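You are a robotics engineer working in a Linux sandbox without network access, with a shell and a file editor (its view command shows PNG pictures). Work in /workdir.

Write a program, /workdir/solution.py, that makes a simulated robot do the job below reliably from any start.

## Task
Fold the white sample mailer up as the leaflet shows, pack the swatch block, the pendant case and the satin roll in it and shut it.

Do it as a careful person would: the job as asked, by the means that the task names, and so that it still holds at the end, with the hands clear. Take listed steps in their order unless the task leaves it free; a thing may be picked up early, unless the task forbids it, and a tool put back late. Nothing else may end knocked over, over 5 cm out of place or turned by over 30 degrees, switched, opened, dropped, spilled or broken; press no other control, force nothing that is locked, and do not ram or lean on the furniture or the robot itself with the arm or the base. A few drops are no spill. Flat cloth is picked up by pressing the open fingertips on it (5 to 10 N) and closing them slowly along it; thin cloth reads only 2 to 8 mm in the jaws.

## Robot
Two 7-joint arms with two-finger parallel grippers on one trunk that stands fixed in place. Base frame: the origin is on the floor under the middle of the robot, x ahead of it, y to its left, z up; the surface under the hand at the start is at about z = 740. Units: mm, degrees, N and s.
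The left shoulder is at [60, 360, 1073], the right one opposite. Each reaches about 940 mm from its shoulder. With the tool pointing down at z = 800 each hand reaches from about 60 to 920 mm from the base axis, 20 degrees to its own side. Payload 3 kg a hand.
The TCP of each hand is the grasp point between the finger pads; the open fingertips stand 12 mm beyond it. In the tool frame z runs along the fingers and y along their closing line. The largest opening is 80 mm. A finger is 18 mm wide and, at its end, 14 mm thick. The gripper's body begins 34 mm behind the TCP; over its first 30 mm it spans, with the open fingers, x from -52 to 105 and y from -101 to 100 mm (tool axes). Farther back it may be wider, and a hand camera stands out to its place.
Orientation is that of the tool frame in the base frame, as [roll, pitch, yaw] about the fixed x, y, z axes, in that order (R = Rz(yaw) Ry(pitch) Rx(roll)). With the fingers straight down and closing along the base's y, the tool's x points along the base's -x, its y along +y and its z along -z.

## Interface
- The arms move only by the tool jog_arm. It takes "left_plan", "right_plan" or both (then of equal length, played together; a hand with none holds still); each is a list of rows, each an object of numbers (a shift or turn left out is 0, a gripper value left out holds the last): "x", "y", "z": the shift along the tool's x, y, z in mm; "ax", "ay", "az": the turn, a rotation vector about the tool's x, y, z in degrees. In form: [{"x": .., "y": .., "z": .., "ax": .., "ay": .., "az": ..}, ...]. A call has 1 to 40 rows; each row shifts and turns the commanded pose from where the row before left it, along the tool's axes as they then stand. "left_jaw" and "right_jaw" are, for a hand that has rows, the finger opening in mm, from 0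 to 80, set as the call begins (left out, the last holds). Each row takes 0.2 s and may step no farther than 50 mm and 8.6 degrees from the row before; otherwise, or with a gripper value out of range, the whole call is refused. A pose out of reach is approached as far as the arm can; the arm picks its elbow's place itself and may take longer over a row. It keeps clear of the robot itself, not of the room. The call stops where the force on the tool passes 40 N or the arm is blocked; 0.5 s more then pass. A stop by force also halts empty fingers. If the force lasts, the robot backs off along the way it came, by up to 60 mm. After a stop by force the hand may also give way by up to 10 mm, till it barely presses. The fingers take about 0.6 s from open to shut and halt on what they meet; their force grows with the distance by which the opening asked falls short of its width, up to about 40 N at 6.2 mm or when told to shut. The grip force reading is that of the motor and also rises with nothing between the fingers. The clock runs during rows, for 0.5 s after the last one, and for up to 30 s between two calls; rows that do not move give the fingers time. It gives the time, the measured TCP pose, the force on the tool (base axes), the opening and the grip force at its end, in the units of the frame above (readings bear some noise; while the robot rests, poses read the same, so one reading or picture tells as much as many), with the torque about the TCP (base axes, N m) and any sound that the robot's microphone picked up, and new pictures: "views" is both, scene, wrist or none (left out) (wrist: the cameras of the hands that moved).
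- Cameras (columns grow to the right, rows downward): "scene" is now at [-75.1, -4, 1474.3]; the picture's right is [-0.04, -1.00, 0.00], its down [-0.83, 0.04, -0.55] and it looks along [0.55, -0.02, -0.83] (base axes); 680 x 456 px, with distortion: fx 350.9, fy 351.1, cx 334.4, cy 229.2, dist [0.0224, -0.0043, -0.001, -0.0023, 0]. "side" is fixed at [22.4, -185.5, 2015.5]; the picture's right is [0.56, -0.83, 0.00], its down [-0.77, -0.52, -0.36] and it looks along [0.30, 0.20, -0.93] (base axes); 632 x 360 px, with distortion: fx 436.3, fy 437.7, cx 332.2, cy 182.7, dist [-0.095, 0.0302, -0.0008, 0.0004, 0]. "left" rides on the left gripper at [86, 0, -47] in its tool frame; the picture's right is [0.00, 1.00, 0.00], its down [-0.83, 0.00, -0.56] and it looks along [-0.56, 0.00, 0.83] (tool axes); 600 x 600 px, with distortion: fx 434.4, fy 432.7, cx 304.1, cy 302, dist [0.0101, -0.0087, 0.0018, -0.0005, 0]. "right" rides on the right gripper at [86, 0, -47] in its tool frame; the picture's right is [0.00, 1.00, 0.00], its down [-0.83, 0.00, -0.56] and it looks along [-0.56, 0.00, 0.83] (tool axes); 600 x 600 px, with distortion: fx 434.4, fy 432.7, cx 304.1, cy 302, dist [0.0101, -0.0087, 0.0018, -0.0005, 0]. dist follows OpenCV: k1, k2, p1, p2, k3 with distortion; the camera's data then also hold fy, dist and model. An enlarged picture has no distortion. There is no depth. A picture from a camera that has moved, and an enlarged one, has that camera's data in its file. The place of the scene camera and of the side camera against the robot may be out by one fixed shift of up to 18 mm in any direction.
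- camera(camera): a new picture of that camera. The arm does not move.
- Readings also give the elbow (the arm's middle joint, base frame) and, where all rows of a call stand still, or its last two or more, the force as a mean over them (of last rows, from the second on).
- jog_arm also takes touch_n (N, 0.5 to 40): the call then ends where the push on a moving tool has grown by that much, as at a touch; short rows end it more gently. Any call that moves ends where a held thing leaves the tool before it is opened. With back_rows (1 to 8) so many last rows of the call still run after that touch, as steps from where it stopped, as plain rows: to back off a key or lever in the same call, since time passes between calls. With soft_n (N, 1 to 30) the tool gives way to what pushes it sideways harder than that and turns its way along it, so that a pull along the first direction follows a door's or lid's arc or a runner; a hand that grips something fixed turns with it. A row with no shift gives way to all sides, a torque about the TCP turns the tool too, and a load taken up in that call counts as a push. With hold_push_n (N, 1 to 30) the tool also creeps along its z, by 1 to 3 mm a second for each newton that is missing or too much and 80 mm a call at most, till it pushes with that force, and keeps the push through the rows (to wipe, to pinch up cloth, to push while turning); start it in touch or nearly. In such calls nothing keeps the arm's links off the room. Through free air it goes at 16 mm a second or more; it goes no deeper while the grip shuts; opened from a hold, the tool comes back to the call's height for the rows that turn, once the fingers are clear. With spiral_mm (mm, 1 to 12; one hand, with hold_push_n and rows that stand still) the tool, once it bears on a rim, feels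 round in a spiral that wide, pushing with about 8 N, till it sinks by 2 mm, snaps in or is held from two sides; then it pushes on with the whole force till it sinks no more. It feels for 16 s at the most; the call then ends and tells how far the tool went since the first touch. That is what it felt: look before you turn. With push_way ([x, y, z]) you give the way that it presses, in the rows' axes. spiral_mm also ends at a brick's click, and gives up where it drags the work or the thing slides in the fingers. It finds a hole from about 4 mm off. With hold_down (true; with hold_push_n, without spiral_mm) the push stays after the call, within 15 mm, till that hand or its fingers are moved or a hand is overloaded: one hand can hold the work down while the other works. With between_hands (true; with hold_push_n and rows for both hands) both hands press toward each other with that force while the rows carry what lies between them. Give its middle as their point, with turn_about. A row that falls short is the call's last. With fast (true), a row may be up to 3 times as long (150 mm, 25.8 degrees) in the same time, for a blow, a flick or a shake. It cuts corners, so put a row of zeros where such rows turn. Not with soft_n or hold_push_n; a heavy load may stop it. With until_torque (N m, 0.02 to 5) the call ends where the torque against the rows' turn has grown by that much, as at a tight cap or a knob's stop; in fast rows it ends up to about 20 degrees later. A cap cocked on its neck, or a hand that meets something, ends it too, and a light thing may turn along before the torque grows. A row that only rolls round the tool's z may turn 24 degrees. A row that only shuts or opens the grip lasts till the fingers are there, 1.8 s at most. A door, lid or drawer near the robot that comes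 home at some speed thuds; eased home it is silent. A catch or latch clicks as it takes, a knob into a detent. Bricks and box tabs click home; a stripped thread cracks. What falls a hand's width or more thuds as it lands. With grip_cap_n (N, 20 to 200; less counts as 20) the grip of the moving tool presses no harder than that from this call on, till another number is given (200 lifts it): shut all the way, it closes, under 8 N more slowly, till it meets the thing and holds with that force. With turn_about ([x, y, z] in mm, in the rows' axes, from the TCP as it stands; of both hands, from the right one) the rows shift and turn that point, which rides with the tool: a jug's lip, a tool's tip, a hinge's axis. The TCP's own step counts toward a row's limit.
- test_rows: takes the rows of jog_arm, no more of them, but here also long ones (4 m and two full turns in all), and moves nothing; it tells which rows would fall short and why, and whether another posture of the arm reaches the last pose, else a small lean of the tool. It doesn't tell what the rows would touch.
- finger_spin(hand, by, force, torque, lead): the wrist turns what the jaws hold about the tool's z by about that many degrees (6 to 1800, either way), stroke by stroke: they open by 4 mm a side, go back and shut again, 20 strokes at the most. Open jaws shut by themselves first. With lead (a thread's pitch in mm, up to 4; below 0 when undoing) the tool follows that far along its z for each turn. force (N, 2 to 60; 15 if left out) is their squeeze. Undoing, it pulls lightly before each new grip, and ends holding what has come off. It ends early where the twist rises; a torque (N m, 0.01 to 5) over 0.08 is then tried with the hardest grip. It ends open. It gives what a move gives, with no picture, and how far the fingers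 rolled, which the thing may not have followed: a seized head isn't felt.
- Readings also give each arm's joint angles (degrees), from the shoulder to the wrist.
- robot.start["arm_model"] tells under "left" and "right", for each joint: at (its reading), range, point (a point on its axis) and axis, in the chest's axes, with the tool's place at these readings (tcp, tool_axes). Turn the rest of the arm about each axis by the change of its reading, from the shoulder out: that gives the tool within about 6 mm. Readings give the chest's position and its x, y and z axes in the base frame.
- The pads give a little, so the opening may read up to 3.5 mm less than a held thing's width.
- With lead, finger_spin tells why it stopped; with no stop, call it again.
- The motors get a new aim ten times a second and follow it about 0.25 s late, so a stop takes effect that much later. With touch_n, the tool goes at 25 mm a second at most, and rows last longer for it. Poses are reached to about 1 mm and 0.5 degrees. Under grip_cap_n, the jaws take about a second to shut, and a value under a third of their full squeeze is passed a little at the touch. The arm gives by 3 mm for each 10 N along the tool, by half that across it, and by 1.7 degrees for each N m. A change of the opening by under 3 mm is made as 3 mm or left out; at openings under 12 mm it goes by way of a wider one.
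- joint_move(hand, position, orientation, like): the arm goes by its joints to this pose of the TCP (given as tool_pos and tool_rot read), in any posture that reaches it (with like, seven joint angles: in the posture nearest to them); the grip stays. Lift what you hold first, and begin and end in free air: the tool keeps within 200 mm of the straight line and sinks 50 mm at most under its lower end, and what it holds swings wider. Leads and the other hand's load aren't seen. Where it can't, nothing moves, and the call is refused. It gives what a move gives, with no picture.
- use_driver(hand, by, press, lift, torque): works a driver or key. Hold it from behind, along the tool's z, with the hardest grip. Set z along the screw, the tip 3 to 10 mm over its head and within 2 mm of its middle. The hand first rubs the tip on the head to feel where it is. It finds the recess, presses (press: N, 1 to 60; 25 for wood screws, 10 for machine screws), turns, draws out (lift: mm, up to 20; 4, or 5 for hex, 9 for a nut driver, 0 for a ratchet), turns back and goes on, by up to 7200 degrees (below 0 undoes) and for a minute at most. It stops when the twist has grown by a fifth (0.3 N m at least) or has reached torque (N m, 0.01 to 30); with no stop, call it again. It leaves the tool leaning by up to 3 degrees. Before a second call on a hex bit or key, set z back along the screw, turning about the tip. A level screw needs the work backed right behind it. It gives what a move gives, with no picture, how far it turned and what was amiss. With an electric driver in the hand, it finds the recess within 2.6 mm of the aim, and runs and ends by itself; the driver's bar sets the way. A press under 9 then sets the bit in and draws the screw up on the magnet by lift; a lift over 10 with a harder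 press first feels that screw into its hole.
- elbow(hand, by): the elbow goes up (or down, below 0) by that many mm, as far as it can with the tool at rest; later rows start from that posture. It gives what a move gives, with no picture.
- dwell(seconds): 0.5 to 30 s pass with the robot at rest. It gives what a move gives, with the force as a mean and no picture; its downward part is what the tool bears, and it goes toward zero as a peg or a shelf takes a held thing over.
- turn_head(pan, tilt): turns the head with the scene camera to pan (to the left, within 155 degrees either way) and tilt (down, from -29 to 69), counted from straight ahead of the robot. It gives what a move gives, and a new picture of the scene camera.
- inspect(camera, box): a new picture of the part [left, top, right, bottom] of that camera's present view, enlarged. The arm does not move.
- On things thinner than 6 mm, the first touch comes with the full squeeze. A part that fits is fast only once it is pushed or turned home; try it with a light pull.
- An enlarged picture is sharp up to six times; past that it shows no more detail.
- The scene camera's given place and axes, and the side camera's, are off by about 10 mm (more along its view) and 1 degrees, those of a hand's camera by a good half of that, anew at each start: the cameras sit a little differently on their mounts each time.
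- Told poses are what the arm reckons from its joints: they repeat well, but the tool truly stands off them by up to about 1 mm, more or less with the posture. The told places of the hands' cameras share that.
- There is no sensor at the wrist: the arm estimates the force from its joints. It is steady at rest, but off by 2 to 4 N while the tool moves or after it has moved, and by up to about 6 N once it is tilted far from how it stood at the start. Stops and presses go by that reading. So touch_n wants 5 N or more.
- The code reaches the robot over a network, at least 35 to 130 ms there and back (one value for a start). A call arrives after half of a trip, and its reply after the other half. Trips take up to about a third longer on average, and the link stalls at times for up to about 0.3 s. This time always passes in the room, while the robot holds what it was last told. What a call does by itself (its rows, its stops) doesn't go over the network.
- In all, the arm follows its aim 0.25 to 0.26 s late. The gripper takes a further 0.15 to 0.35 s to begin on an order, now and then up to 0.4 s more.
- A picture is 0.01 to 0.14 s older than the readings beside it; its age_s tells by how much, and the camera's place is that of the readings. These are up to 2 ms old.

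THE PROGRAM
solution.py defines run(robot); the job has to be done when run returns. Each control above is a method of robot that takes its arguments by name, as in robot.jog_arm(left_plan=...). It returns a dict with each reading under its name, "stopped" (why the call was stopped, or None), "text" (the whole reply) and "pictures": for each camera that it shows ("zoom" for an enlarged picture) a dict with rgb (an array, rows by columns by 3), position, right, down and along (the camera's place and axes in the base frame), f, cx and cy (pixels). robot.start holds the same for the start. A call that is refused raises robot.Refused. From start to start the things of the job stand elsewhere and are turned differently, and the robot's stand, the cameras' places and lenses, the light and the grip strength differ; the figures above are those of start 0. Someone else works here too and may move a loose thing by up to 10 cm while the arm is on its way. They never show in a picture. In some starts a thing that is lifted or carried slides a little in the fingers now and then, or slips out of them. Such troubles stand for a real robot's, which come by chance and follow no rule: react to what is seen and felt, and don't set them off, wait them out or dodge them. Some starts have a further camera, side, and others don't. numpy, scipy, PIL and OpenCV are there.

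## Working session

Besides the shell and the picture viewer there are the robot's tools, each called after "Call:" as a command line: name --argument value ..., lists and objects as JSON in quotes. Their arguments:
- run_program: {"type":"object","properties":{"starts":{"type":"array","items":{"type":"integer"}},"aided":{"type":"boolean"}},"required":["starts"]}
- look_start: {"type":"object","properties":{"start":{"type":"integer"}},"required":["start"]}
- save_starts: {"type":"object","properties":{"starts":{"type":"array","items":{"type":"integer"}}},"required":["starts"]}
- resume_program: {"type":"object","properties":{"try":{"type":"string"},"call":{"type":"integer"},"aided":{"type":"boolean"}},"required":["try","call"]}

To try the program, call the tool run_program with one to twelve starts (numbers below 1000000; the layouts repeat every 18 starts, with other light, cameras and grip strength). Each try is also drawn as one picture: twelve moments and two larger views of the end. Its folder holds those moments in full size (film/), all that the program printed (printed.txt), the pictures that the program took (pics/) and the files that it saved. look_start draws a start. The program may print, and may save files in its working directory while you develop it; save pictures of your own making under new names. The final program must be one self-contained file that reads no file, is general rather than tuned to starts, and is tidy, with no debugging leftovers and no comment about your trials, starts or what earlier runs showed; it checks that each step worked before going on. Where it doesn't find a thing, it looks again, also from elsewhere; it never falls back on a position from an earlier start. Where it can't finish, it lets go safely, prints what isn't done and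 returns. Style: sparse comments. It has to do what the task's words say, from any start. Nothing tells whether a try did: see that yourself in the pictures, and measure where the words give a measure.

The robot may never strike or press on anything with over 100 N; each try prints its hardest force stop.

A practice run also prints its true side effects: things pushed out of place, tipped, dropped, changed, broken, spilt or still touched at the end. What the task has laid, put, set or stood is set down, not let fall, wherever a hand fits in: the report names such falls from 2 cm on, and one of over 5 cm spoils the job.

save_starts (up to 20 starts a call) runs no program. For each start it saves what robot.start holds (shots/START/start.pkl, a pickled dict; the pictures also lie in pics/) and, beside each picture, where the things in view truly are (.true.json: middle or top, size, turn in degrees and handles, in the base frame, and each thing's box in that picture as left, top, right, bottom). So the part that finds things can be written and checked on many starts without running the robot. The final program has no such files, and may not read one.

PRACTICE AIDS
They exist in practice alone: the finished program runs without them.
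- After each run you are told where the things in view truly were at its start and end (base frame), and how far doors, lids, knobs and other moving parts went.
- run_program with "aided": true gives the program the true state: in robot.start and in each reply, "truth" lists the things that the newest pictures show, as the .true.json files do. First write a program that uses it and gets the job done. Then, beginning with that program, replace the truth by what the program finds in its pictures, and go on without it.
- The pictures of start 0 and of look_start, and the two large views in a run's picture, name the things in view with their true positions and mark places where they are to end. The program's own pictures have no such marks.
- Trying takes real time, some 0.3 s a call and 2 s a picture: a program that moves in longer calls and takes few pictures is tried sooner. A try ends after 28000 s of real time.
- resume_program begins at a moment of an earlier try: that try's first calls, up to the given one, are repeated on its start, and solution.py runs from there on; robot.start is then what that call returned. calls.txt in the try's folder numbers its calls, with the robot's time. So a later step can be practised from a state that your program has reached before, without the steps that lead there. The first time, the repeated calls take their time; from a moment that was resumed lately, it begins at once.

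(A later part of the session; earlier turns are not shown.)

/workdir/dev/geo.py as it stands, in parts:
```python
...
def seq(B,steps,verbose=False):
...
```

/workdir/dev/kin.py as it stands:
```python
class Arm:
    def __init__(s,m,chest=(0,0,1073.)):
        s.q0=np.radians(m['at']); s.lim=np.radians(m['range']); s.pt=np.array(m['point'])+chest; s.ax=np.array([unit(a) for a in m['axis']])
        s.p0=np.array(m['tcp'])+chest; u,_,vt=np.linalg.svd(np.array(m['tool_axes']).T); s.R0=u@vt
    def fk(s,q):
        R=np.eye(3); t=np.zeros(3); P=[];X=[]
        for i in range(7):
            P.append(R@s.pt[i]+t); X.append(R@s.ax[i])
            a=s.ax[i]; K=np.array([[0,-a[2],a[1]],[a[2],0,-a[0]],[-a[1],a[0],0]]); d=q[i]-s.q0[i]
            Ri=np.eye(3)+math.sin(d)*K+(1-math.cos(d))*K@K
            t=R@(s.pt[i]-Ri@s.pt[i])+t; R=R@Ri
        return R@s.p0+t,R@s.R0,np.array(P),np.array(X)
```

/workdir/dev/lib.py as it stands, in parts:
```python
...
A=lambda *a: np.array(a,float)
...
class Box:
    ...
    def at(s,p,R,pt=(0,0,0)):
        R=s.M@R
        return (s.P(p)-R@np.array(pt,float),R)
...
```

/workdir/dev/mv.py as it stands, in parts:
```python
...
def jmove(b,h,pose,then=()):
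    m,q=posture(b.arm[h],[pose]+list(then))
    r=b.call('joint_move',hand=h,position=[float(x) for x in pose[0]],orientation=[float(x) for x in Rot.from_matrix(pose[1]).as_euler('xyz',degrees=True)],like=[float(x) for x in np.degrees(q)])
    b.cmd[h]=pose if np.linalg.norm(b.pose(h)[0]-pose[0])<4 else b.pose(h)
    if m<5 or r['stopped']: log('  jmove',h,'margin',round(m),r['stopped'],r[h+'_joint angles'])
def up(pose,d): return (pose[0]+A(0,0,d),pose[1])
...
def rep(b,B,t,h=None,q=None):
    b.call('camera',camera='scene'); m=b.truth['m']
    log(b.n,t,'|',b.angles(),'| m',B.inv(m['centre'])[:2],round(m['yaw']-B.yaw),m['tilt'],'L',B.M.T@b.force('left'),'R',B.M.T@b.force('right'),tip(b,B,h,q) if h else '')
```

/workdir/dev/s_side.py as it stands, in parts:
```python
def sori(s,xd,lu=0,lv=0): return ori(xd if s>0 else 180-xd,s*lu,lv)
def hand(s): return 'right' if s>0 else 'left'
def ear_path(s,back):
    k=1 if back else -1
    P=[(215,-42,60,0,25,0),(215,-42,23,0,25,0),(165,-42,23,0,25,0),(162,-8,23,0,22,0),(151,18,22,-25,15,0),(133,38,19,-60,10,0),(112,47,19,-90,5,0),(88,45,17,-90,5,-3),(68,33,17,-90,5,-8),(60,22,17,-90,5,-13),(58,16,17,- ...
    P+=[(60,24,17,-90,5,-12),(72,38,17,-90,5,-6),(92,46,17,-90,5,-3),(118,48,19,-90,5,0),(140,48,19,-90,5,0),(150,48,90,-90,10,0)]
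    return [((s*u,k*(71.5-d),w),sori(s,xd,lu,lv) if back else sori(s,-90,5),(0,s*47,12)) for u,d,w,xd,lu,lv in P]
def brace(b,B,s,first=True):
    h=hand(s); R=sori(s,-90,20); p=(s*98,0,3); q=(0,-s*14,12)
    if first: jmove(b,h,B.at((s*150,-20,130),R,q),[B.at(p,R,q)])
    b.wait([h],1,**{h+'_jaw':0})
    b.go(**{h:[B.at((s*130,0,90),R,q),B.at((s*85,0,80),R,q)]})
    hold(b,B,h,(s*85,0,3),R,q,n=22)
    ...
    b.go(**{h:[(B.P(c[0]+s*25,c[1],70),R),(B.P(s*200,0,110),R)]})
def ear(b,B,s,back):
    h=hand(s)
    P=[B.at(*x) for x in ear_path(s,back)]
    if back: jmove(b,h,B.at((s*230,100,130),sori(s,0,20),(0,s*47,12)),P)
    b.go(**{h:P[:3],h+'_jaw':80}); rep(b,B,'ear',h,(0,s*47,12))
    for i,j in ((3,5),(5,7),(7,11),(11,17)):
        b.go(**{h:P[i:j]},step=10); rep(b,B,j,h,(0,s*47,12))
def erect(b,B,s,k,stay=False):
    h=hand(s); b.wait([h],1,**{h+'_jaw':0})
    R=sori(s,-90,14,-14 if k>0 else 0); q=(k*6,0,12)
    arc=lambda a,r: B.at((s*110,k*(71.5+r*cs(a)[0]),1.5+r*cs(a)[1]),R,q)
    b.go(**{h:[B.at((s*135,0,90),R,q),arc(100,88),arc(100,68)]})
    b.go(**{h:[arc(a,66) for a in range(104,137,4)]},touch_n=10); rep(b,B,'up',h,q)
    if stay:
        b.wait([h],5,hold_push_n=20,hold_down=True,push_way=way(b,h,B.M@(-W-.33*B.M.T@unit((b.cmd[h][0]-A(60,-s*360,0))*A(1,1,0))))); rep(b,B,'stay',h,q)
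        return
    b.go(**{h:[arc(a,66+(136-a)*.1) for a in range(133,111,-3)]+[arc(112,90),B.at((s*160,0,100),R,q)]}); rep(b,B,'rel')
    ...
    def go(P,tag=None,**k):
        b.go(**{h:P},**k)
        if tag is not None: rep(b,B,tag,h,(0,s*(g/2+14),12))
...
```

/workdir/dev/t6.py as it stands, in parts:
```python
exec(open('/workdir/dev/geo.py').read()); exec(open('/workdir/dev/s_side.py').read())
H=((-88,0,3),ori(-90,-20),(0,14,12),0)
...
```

```bash
cd /workdir; python3 - <<'E'
s=open('/workdir/dev/s_side.py').read()
a=s.index("def ear_path"); b_=s.index("def brace")
s=s[:a]+'''def ear_pt(s,k,wall,a,d,h,off=0):
    c,n=cs(a); cb,sb=cs(wall); t=d*n-off*c
    return (s*(104.7+d*c+off*n),k*(71.5+h*cb-t*sb),1.5+h*sb+t*cb)
def back_ear(s,wall,top):
    q=(0,s*54,12); e=(-9,s*54,12)
    p=A(*ear_pt(s,1,wall,0,56,30,16))
    P=[(p+A(s*55,0,40),sori(s,0,25),q),(p+A(s*55,0,0),sori(s,0,25),q),(p,sori(s,0,25),q)]
    for a in range(0,91,15):
        l=np.interp(a,(0,45,90),(25,18,12)); P.append((ear_pt(s,1,wall,a,56,30,2),sori(s,-a,l*cs(a)[0]+a/18,-l*cs(a)[1]),q))
    arc=lambda a: (ear_pt(s,1,wall,a,50,30,1.5),sori(s,-90,5,-np.interp(a,(90,150),(12,18))),e)
    P+=[arc(a) for a in np.linspace(100,top,8)]
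    return P,[arc(a) for a in np.linspace(top-8,80,12)]+[arc(62),(A(*arc(62)[0])+A(s*15,0,55),)+arc(62)[1:]]
def front_ear(s):
    P=[(215,-42,60),(215,-42,23),(165,-42,23),(162,-8,23),(151,18,22),(133,38,19),(112,47,15),(88,45,12),(68,33,12),(60,22,12),(58,16,12),(57,11,12)]
    Q=[(60,24,12),(72,38,12),(92,46,12),(118,48,14),(135,48,14),(140,48,80)]
    return [[((s*u,d-71.5,w),sori(s,-90),(0,s*47,12)) for u,d,w in X] for X in (P,Q)]
'''+s[b_:]
a=s.index("def ear(b"); b_=s.index("def erect")
s=s[:a]+'''def ear(b,B,s,paths,jm=True):
    h=hand(s); P,Q=[[B.at(*x) for x in X] for X in paths]
    if jm: jmove(b,h,up(P[0],60),P)
    b.go(**{h:P[:3],h+'_jaw':80})
    n=len(P); m=3+(n-3)//3
    for i,j in ((3,m),(m,m+(n-3)//3),(m+(n-3)//3,n)):
        b.go(**{h:P[i:j]},step=10); rep(b,B,'ear',h,(0,s*54,12))
    b.go(**{h:Q},step=8); rep(b,B,'rel')
'''+s[b_:]
open('/workdir/dev/s_side.py','w').write(s)
E
cat > dev/t7.py <<'E'
exec(open('/workdir/dev/geo.py').read())
cs=lambda a:(np.cos(np.radians(a)),np.sin(np.radians(a)))
exec(open('/workdir/dev/s_side.py').read())
B=Box((430,220),-90)
H=((85,0,3),sori(1,-90,20),(0,-14,12),0)
for wall in (55,70):
  print('left ear',seq(B,[(dict(F=76,B=wall,Lbe=-15),{'right':H,'left':(*x,80)}) for x in sum(back_ear(-1,63,150),[])[:18]],wall==70))
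H=((-110,24,47.5),sori(-1,-90,14,-14),(6,0,12),0)
print('right ear',seq(B,[(dict(F=76,B=90,Lbe=80,Rbe=a),{'left':H,'right':(*x,80)}) for x,a in zip(back_ear(1,90,176)[0],[0,0,0]+list(range(0,91,15))+list(np.linspace(100,176,8)))],True))
E
python3 dev/t7.py | cut -c1-200; sed -n 76,82p runs/037_start3/calls.txt
```

```text
left ear lim 22 aa 64 hh 12 card -4 tab 16 arm 50 liml 22 limr 43
    {'F': 76, 'B': 70, 'Lbe': -15}  r [ 48  41   8 115  39  10  15] tab 16 body card 4 cam/F arm 76| l [ -10   26   -4  124   40   43 -136] tab 67 cam card 52 bbox/Lw arm 87| hh 214 body aa 244
    {'F': 76, 'B': 70, 'Lbe': -15}  r [ 51  40   5 115  45  12  11] tab 16 body card 4 cam/F arm 76| l [ -13   32    0  123   41   39 -138] tab 27 cam card 43 fing/Li arm 66| hh 213 body aa 227
    {'F': 76, 'B': 70, 'Lbe': -15}  r [ 54  40   2 114  49  13   9] tab 16 body card 4 cam/F arm 76| l [  -9   31    2  125   44   36 -136] tab 27 cam card 5 fing/Lbe arm 19| hh 159 body aa 182
    {'F': 76, 'B': 70, 'Lbe': -15}  r [ 56  40   1 114  51  14   8] tab 16 body card 4 cam/F arm 76| l [  -9   29    2  128   44   36 -136] tab 34 cam card 7 bbox/Lw arm 24| hh 156 body aa 180
    {'F': 76, 'B': 70, 'Lbe': -15}  r [ 57  40   0 114  52  14   7] tab 16 body card 4 cam/F arm 76| l [  -8   25    1  133   53   29 -131] tab 43 cam card 3 bbox/Lw arm 37| hh 140 body aa 176
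    {'F': 76, 'B': 70, 'Lbe': -15}  r [ 57  40  -1 114  53  14   7] tab 16 body card 4 cam/F arm 76| l [  -6   22    0  138   62   23 -124] tab 52 fing card 7 bbox/Lw arm 46| hh 123 body aa 168
    {'F': 76, 'B': 70, 'Lbe': -15}  r [ 57  40  -1 114  53  15   6] tab 16 body card 4 cam/F arm 76| l [  -3   19    0  142   70   17 -115] tab 56 fing card 15 bbox/Lw arm 53| hh 105 body aa 156
    {'F': 76, 'B': 70, 'Lbe': -15}  r [ 57  40  -1 114  53  15   6] tab 16 body card 4 cam/F arm 76| l [   1   17   -1  146   76   12 -105] tab 58 fing card 22 bbox/Lw arm 59| hh 88 body aa 141
    {'F': 76, 'B': 70, 'Lbe': -15}  r [ 57  40  -1 114  53  15   6] tab 16 body card 4 cam/F arm 76| l [  5  16  -2 149  80   7 -90] tab 59 fing card 29 bbox/Lw arm 67| hh 74 body aa 114
    {'F': 76, 'B': 70, 'Lbe': -15}  r [ 57  40  -1 114  53  15   6] tab 16 body card 4 cam/F arm 76| l [ 11  15  -3 152  77   4 -69] tab 59 fing card 35 bbox/Lw arm 82| hh 58 body aa 89
    {'F': 76, 'B': 70, 'Lbe': -15}  r [ 57  40  -1 114  53  15   6] tab 16 body card 4 cam/F arm 76| l [ 11  16  -2 150  88   3 -78] tab 54 fing card 28 cam/Lfe arm 73| hh 48 body aa 78
    {'F': 76, 'B': 70, 'Lbe': -15}  r [ 57  40  -1 114  53  15   6] tab 16 body card 4 cam/F arm 76| l [ 13  17  -2 149  93   3 -82] tab 53 fing card 25 cam/Lfe arm 68| hh 42 body aa 73
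    {'F': 76, 'B': 70, 'Lbe': -15}  r [ 57  40  -1 114  53  15   6] tab 16 body card 4 cam/F arm 76| l [ 14  17  -3 148  98   3 -86] tab 52 fing card 22 cam/Lfe arm 64| hh 35 body aa 69
    {'F': 76, 'B': 70, 'Lbe': -15}  r [ 57  40  -1 114  53  15   6] tab 16 body card 4 cam/F arm 76| l [ 16  18  -3 147 103   3 -90] tab 51 fing card 19 cam/Lfe arm 59| hh 30 body aa 66
    {'F': 76, 'B': 70, 'Lbe': -15}  r [ 57  40  -1 114  53  15   6] tab 16 body card 4 cam/F arm 76| l [ 17  19  -5 145 107   3 -93] tab 49 fing card 16 cam/Lfe arm 54| hh 24 body aa 65
    {'F': 76, 'B': 70, 'Lbe': -15}  r [ 57  40  -1 114  53  15   6] tab 16 body card 4 cam/F arm 76| l [ 19  20  -6 144 111   3 -96] tab 47 fing card 13 cam/Lfe arm 49| hh 20 body aa 64
    {'F': 76, 'B': 70, 'Lbe': -15}  r [ 57  40  -1 114  53  15   6] tab 16 body card 4 cam/F arm 76| l [ 22  21  -8 143 114   4 -99] tab 44 fing card 13 cam/F arm 45| hh 15 body aa 64
    {'F': 76, 'B': 70, 'Lbe': -15}  r [ 57  40  -1 114  53  15   6] tab 16 body card 4 cam/F arm 76| l [  24   22  -10  142  117    4 -101] tab 42 fing card 15 cam/Lfe arm 41| hh 12 body aa 64
left ear lim 22 aa 64 hh 12 card 3 tab 16 arm 19 liml 22 limr 43
    {'F': 76, 'B': 90, 'Lbe': 80, 'Rbe': 0}  l [-11  15  22 150  93   6 -83] tab 59 fing card 3 bbox/Lw arm 12| r [  32   32    2  116   49   26 -100] tab 78 cam card 70 fing/Rbe arm 97| hh 233 body a
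    {'F': 76, 'B': 90, 'Lbe': 80, 'Rbe': 0}  l [  5  14   5 150  94  10 -82] tab 59 fing card 3 bbox/Lw arm 13| r [  33   37    2  113   54   24 -105] tab 38 cam card 46 fing/Rbe arm 78| hh 233 body a
    {'F': 76, 'B': 90, 'Lbe': 80, 'Rbe': 0}  l [  9  14   1 150  94  11 -82] tab 59 fing card 3 bbox/Lw arm 13| r [ 38  41   0 107  52  25 -98] tab 38 cam card 13 fing/Rbe arm 32| hh 183 body aa 140
    {'F': 76, 'B': 90, 'Lbe': 80, 'Rbe': 0}  l [ 11  14   0 151  94  11 -82] tab 59 fing card 3 bbox/Lw arm 13| r [ 39  40   0 109  54  23 -99] tab 38 cam card 8 fing/Rbe arm 33| hh 177 body aa 138
    {'F': 76, 'B': 90, 'Lbe': 80, 'Rbe': 15}  l [ 11  14   0 151  94  11 -82] tab 59 fing card 3 bbox/Lw arm 13| r [ 43  37  -1 115  60  15 -89] tab 41 cam card 7 fing/Rbe arm 40| hh 173 body aa 135
    {'F': 76, 'B': 90, 'Lbe': 80, 'Rbe': 30}  l [ 11  14   0 151  94  11 -82] tab 59 fing card 3 bbox/Lw arm 13| r [ 49  36  -3 119  64   8 -75] tab 43 fing card 7 fing/Rbe arm 50| hh 155 body aa 130
    {'F': 76, 'B': 90, 'Lbe': 80, 'Rbe': 45}  l [ 11  14   0 151  94  11 -82] tab 59 fing card 3 bbox/Lw arm 13| r [ 56  35  -7 123  60   5 -54] tab 42 fing card 7 fing/Rbe arm 49| hh 136 body aa 129
    {'F': 76, 'B': 90, 'Lbe': 80, 'Rbe': 60}  l [ 11  14   0 151  94  11 -82] tab 59 fing card 3 bbox/Lw arm 13| r [ 65  35 -14 126  52   4 -27] tab 40 fing card 6 fing/Rbe arm 49| hh 118 body aa 136
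    {'F': 76, 'B': 90, 'Lbe': 80, 'Rbe': 75}  l [ 11  14   0 151  94  11 -82] tab 59 fing card 3 bbox/Lw arm 13| r [ 72  35 -20 128  41   6   1] tab 38 fing card 6 fing/Rbe arm 51| hh 102 body aa 149
    {'F': 76, 'B': 90, 'Lbe': 80, 'Rbe': 90}  l [ 11  14   0 151  94  11 -82] tab 59 fing card 3 bbox/Lw arm 13| r [ 75  35 -22 128  31  10  28] tab 37 fing card 5 fing/Rbe arm 52| hh 89 body aa 141
    {'F': 76, 'B': 90, 'Lbe': 80, 'Rbe': 100}  l [ 11  14   0 151  94  11 -82] tab 59 fing card 3 bbox/Lw arm 13| r [ 73  35 -20 127  22   8  36] tab 35 fing card 5 fing/Rbe arm 54| hh 80 body aa 135
    {'F': 76, 'B': 90, 'Lbe': 80, 'Rbe': 111}  l [ 11  14   0 151  94  11 -82] tab 59 fing card 3 bbox/Lw arm 13| r [ 72  36 -20 127  16   8  42] tab 35 fing card 5 fing/Rbe arm 52| hh 71 body aa 128
    {'F': 76, 'B': 90, 'Lbe': 80, 'Rbe': 122}  l [ 11  14   0 151  94  11 -82] tab 59 fing card 3 bbox/Lw arm 13| r [ 72  37 -20 125  12   7  46] tab 34 fing card 5 fing/Rbe arm 50| hh 62 body aa 122
    {'F': 76, 'B': 90, 'Lbe': 80, 'Rbe': 133}  l [ 11  14   0 151  94  11 -82] tab 59 fing card 3 bbox/Lw arm 13| r [ 72  38 -20 124   9   7  49] tab 34 fing card 3 cam/Rfe arm 46| hh 55 body aa 118
    {'F': 76, 'B': 90, 'Lbe': 80, 'Rbe': 143}  l [ 11  14   0 151  94  11 -82] tab 59 fing card 3 bbox/Lw arm 13| r [ 72  39 -21 122   7   7  51] tab 33 fing card -2 cam/Rfe arm 42| hh 48 body aa 114
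    {'F': 76, 'B': 90, 'Lbe': 80, 'Rbe': 154}  l [ 11  14   0 151  94  11 -82] tab 59 fing card 3 bbox/Lw arm 13| r [ 72  40 -21 120   5   8  52] tab 33 fing card -3 bbox/Rw arm 36| hh 43 body aa 112
    {'F': 76, 'B': 90, 'Lbe': 80, 'Rbe': 165}  l [ 11  14   0 151  94  11 -82] tab 59 fing card 3 bbox/Lw arm 13| r [ 70  40 -20 119   3   8  53] tab 33 fing card -8 bbox/Rw arm 27| hh 40 body aa 112
    {'F': 76, 'B': 90, 'Lbe': 80, 'Rbe': 176}  l [ 11  14  -1 151  94  11 -82] tab 59 fing card 3 bbox/Lw arm 13| r [ 68  41 -19 117   2   9  54] tab 33 fing card -13 bbox/Rw arm 18| hh 39 body aa 110
right ear lim 23 aa 110 hh 39 card -13 tab 33 arm 12 liml 23 limr 37
76 126.7 s jog_arm
77 128.5 s jog_arm
78 129.5 s jog_arm
79 129.5 s camera
80 129.6 s camera
81 131.4 s joint_move
82 132.6 s jog_arm
```

```bash
cd /workdir/dev; ls; cat lib.py kin.py mv.py; ls ../runs | tail -3
```

```text
e1.py
e10.py
e11.py
e12.py
e13.py
e14.py
e15.py
e16.py
e17.py
e18.py
e19.py
e2.py
e3.py
e4.py
e5.py
e6.py
e7.py
e8.py
e9.py
geo.py
kin.py
lib.py
mk.sh
model.py
mon.py
mv.py
s_back.py
s_front.py
s_side.py
t1.py
t2.py
t3.py
t4.py
t5.py
t6.py
t7.py
viz.py
import numpy as np, json, math
from scipy.spatial.transform import Rotation as Rot
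np.set_printoptions(precision=1, suppress=True, linewidth=200)
A=lambda *a: np.array(a,float)
def unit(v):
    v=np.asarray(v,float); return v/np.linalg.norm(v)
def rotv(axis,deg): return Rot.from_rotvec(unit(axis)*np.radians(deg)).as_matrix()
def frame(z,x=None,y=None):
    z=unit(z)
    if x is not None:
        x=np.asarray(x,float); x=unit(x-z*(x@z)); y=np.cross(z,x)
    else:
        y=np.asarray(y,float); y=unit(y-z*(y@z)); x=np.cross(y,z)
    return np.column_stack([x,y,z])
SH={'back wall':'B','front wall':'F','lid':'lid','tuck flap':'tuck'}
for a,c in (('left','L'),('right','R')):
    SH.update({a+' back ear':c+'be',a+' front ear':c+'fe',a+' outer wall':c+'o',a+' wall top':c+'t',a+' inner wall':c+'i',a+' lid wing':c+'w'})
class Halt(Exception): pass
class Bot:
    def __init__(s,robot):
        s.r=robot; s.last=robot.start; s.truth={}; s.n=0; s.note(robot.start); s.cmd={h:s.pose(h) for h in ('left','right')}
    def halt(s):
        s.call('camera',camera='scene'); log('HALT',s.angles(),s.truth['m']['centre'],s.truth['m']['yaw']); raise Halt()
    def note(s,r):
        if 'left_tool_pos' in r: s.last=r
        for t in r.get('truth') or []: s.truth[t['name'].replace('white sample mailer','m').strip()]=dict(t,time=s.last['time'])
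        return r
    def call(s,name,**k):
        s.n+=1
        return s.note(getattr(s.r,name)(**k))
    def pose(s,h):
        return np.array(s.last[h+'_tool_pos'],float),Rot.from_euler('xyz',s.last[h+'_tool_rot'],degrees=True).as_matrix()
    def force(s,h): return np.array(s.last[h+'_force'])
    def go(s,left=None,right=None,step=30,turn=7,**k):
        W={h:w for h,w in (('left',left),('right',right)) if w is not None}
        W={h:([w] if isinstance(w,tuple) else list(w)) for h,w in W.items()}
        m=max(len(w) for w in W.values())
        for h in W: W[h]=[s.cmd[h]]+W[h]+[W[h][-1]]*(m-len(W[h]))
        rows={h:[] for h in W}
        for i in range(m):
            n=1
            for h,w in W.items():
                n=max(n,math.ceil(np.linalg.norm(w[i+1][0]-w[i][0])/step-1e-6),math.ceil(np.degrees(Rot.from_matrix(w[i][1].T@w[i+1][1]).magnitude())/turn-1e-6))
            for h,w in W.items():
                (p0,R0),(p1,R1)=w[i],w[i+1]
                rv=Rot.from_matrix(R0.T@R1).as_rotvec()/n
                for j in range(n):
                    R=R0@Rot.from_rotvec(rv*j).as_matrix()
                    d=R.T@(p1-p0)/n; a=np.degrees(rv)
                    rows[h].append(dict(x=float(d[0]),y=float(d[1]),z=float(d[2]),ax=float(a[0]),ay=float(a[1]),az=float(a[2])))
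        N=len(next(iter(rows.values())))
        views=k.pop('views',None)
        for i in range(0,N,40):
            kk=dict(k)
            if views and i+40>=N: kk['views']=views
            r=s.call('jog_arm',**{h+'_plan':rows[h][i:i+40] for h in rows},**kk)
            if r['stopped']:
                if 'as much as was asked' not in r['stopped']: log('  stopped:',s.n,r['stopped'][:100]); s.halt()
                break
        for h,w in W.items():
            e=np.linalg.norm(s.pose(h)[0]-w[-1][0])
            s.cmd[h]=s.pose(h) if (r['stopped'] or e>8 or 'hold_push_n' in k) else w[-1]
            if e>15 and 'hold_push_n' not in k and not r['stopped']:
                log('  SHORT',h,round(e,1),[l for l in r['text'].split('\n') if ': [' not in l and '_' not in l.split(':')[0]])
                if e>25: s.halt()
        if 'sound' in r['text'] or 'heard' in r['text']: log('  SOUND',s.n,[l for l in r['text'].split('\n') if 'sound' in l or 'heard' in l])
        return r
    def wait(s,hands,n=3,**k):
        r=s.call('jog_arm',**{h+'_plan':[dict(x=0)]*n for h in hands},**k)
        if 'hold_push_n' in k:
            for h in hands: s.cmd[h]=s.pose(h)
        return r
    def angles(s,fresh=True):
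        return ' '.join(f"{SH[n[2:]]}={t['now']:.0f}" for n,t in sorted(s.truth.items()) if 'now' in t and n.startswith('m ') and abs(t['now'])>1.5 and (not fresh or t['time']>=s.last['time']-.5))
class Box:
    def __init__(s,c,yaw,z=740.):
        a=np.radians(yaw); s.yaw=yaw; s.c=A(c[0],c[1],z); s.M=np.array([[np.cos(a),-np.sin(a),0],[np.sin(a),np.cos(a),0],[0,0,1]])
    def P(s,*p): return s.c+s.M@np.array(p if len(p)==3 else p[0],float)
    def inv(s,p): return s.M.T@(np.asarray(p,float)-s.c)
    def at(s,p,R,pt=(0,0,0)):
        R=s.M@R
        return (s.P(p)-R@np.array(pt,float),R)
def tbox(b):
    m=b.truth['m']; return Box(m['centre'],m['yaw'])
U,V,W=np.eye(3)
LOG=open('log.txt','w')
def log(*a): print(*a,file=LOG,flush=True)
def report(b,tag,views='scene'):
    if views: b.call('camera',camera=views)
    m=b.truth['m']
    log(b.n,tag,'|',b.angles(),'| m',m['centre'],m['yaw'],m['tilt'],'F',b.force('left'),b.force('right'))
def zoom(b,P,hw=60,camera='scene'):
    p=b.cam; X=np.asarray(P,float)-p['position']; z=X@p['along']
    q=A(p['f']*(X@p['right'])/z+p['cx'],p['f']*(X@p['down'])/z+p['cy'])
    return b.call('inspect',camera=camera,box=[int(max(0,q[0]-hw*1.5)),int(max(0,q[1]-hw)),int(min(679,q[0]+hw*1.5)),int(min(455,q[1]+hw))])

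def tip(b,B,h,pt):
    p,R=b.pose(h); return B.inv(p+R@A(*pt))
def st(b,B,h,pt,tag):
    p,R=b.cmd[h]
    log(b.n,tag,'tip',tip(b,B,h,pt),'cmd',B.inv(p+R@A(*pt)),'F',B.M.T@b.force(h),'gap',b.last[h+'_finger_gap'])
def ori(xdir,lu=0,lv=0):
    a=np.radians(xdir); R=frame(z=-W,x=A(np.cos(a),np.sin(a),0)); l=math.hypot(lu,lv)
    return rotv(A(-lv,lu,0),l)@R if l>1e-6 else R
def hori(xdir,lean):
    a=np.radians(xdir); return ori(xdir,lean*np.cos(a),lean*np.sin(a))
class Arm:
    def __init__(s,m,chest=(0,0,1073.)):
        s.q0=np.radians(m['at']); s.lim=np.radians(m['range']); s.pt=np.array(m['point'])+chest; s.ax=np.array([unit(a) for a in m['axis']])
        s.p0=np.array(m['tcp'])+chest; u,_,vt=np.linalg.svd(np.array(m['tool_axes']).T); s.R0=u@vt
    def fk(s,q):
        R=np.eye(3); t=np.zeros(3); P=[];X=[]
        for i in range(7):
            P.append(R@s.pt[i]+t); X.append(R@s.ax[i])
            a=s.ax[i]; K=np.array([[0,-a[2],a[1]],[a[2],0,-a[0]],[-a[1],a[0],0]]); d=q[i]-s.q0[i]
            Ri=np.eye(3)+math.sin(d)*K+(1-math.cos(d))*K@K
            t=R@(s.pt[i]-Ri@s.pt[i])+t; R=R@Ri
        return R@s.p0+t,R@s.R0,np.array(P),np.array(X)
def ik(a,p,R,q,it=60,pull=.15):
    q=q.copy()
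    for k in range(it):
        pp,RR,P,X=a.fk(q)
        e=np.r_[(p-pp)/300,Rot.from_matrix(R@RR.T).as_rotvec()]
        J=np.vstack([np.cross(X,pp-P).T/300,X.T]); Ji=J.T@np.linalg.inv(J@J.T+1e-4*np.eye(6))
        d=Ji@e
        if k<it-6:
            mid=a.lim.mean(1); half=(a.lim[:,1]-a.lim[:,0])/2
            g=-((q-mid)/half)**7*2; g[2]-=q[2]*.5
            d+=(np.eye(7)-Ji@J)@g*pull
        n=np.abs(d).max()
        q=np.clip(q+d*min(1,.35/max(n,1e-9)),a.lim[:,0],a.lim[:,1])
        if n<1e-4: break
    pp,RR,_,_=a.fk(q)
    return q,np.linalg.norm(p-pp)+5*np.degrees(Rot.from_matrix(R@RR.T).magnitude())
def posture(a,poses):
    best=None
    for j7 in (-170,-45,80):
        q=np.radians([20,10,0,125,0,50,j7]); Q=[]; m=1e9
        for p,R in poses:
            q,e=ik(a,p,R,q); Q.append(q); m=min(m,np.degrees(min((q-a.lim[:,0]).min(),(a.lim[:,1]-q).min()))-e)
        if best is None or m>best[0]: best=(m,Q[0])
    return best
def jmove(b,h,pose,then=()):
    m,q=posture(b.arm[h],[pose]+list(then))
    r=b.call('joint_move',hand=h,position=[float(x) for x in pose[0]],orientation=[float(x) for x in Rot.from_matrix(pose[1]).as_euler('xyz',degrees=True)],like=[float(x) for x in np.degrees(q)])
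    b.cmd[h]=pose if np.linalg.norm(b.pose(h)[0]-pose[0])<4 else b.pose(h)
    if m<5 or r['stopped']: log('  jmove',h,'margin',round(m),r['stopped'],r[h+'_joint angles'])
def up(pose,d): return (pose[0]+A(0,0,d),pose[1])
def setup(robot):
    b=Bot(robot); b.arm={h:Arm(MODEL[h]) for h in MODEL}; return b
def park(b,h):
    p,R=b.cmd[h]; s=1 if h=='left' else -1
    b.go(**{h:(A(p[0],p[1],max(p[2],1000)),R)},step=45)
    jmove(b,h,(A(380,520 if s>0 else -330,1080),frame(z=-W,x=A(-1,0,0))))
def box(b):
    b.call('camera',camera='scene'); return tbox(b)
def touch(b,B,h,p,R,pt,above=7,n=6):
    b.go(**{h:B.at(A(*p)+A(0,0,above),R,pt)})
    r=b.go(**{h:B.at(A(*p)-A(0,0,6),R,pt)},touch_n=n,step=2)
    return tip(b,B,h,pt)[2]
def way(b,h,d): return [float(x) for x in b.cmd[h][1].T@unit(d)]
def hold(b,B,h,p,R,pt=(0,0,12),n=24):
    d=-W-.33*B.M.T@unit((B.P(p)-A(60,360 if h=='left' else -360,0))*A(1,1,0))
    b.go(**{h:B.at(A(*p)+A(0,0,10),R,pt)}); f0=b.force(h)
    b.go(**{h:B.at(A(*p)-A(0,0,6),R,pt)},touch_n=6,step=2)
    b.wait([h],5,hold_push_n=n,hold_down=True,push_way=way(b,h,B.M@d)); b.bias=f0
    log('hold',B.M.T@(b.force(h)-f0))
def sync(b,h): b.cmd[h]=b.pose(h)
def lift(b,h,d):
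    b.go(**{h:up(b.cmd[h],d)},step=45); sync(b,h)
def ang(b,n): return b.truth['m '+n]['now']

def unhold(b,h,d=30):
    sync(b,h); b.go(**{h:up(b.cmd[h],d)},step=15); sync(b,h)
def rep(b,B,t,h=None,q=None):
    b.call('camera',camera='scene'); m=b.truth['m']
    log(b.n,t,'|',b.angles(),'| m',B.inv(m['centre'])[:2],round(m['yaw']-B.yaw),m['tilt'],'L',B.M.T@b.force('left'),'R',B.M.T@b.force('right'),tip(b,B,h,q) if h else '')
044_start7
045_start3
046_start3
```

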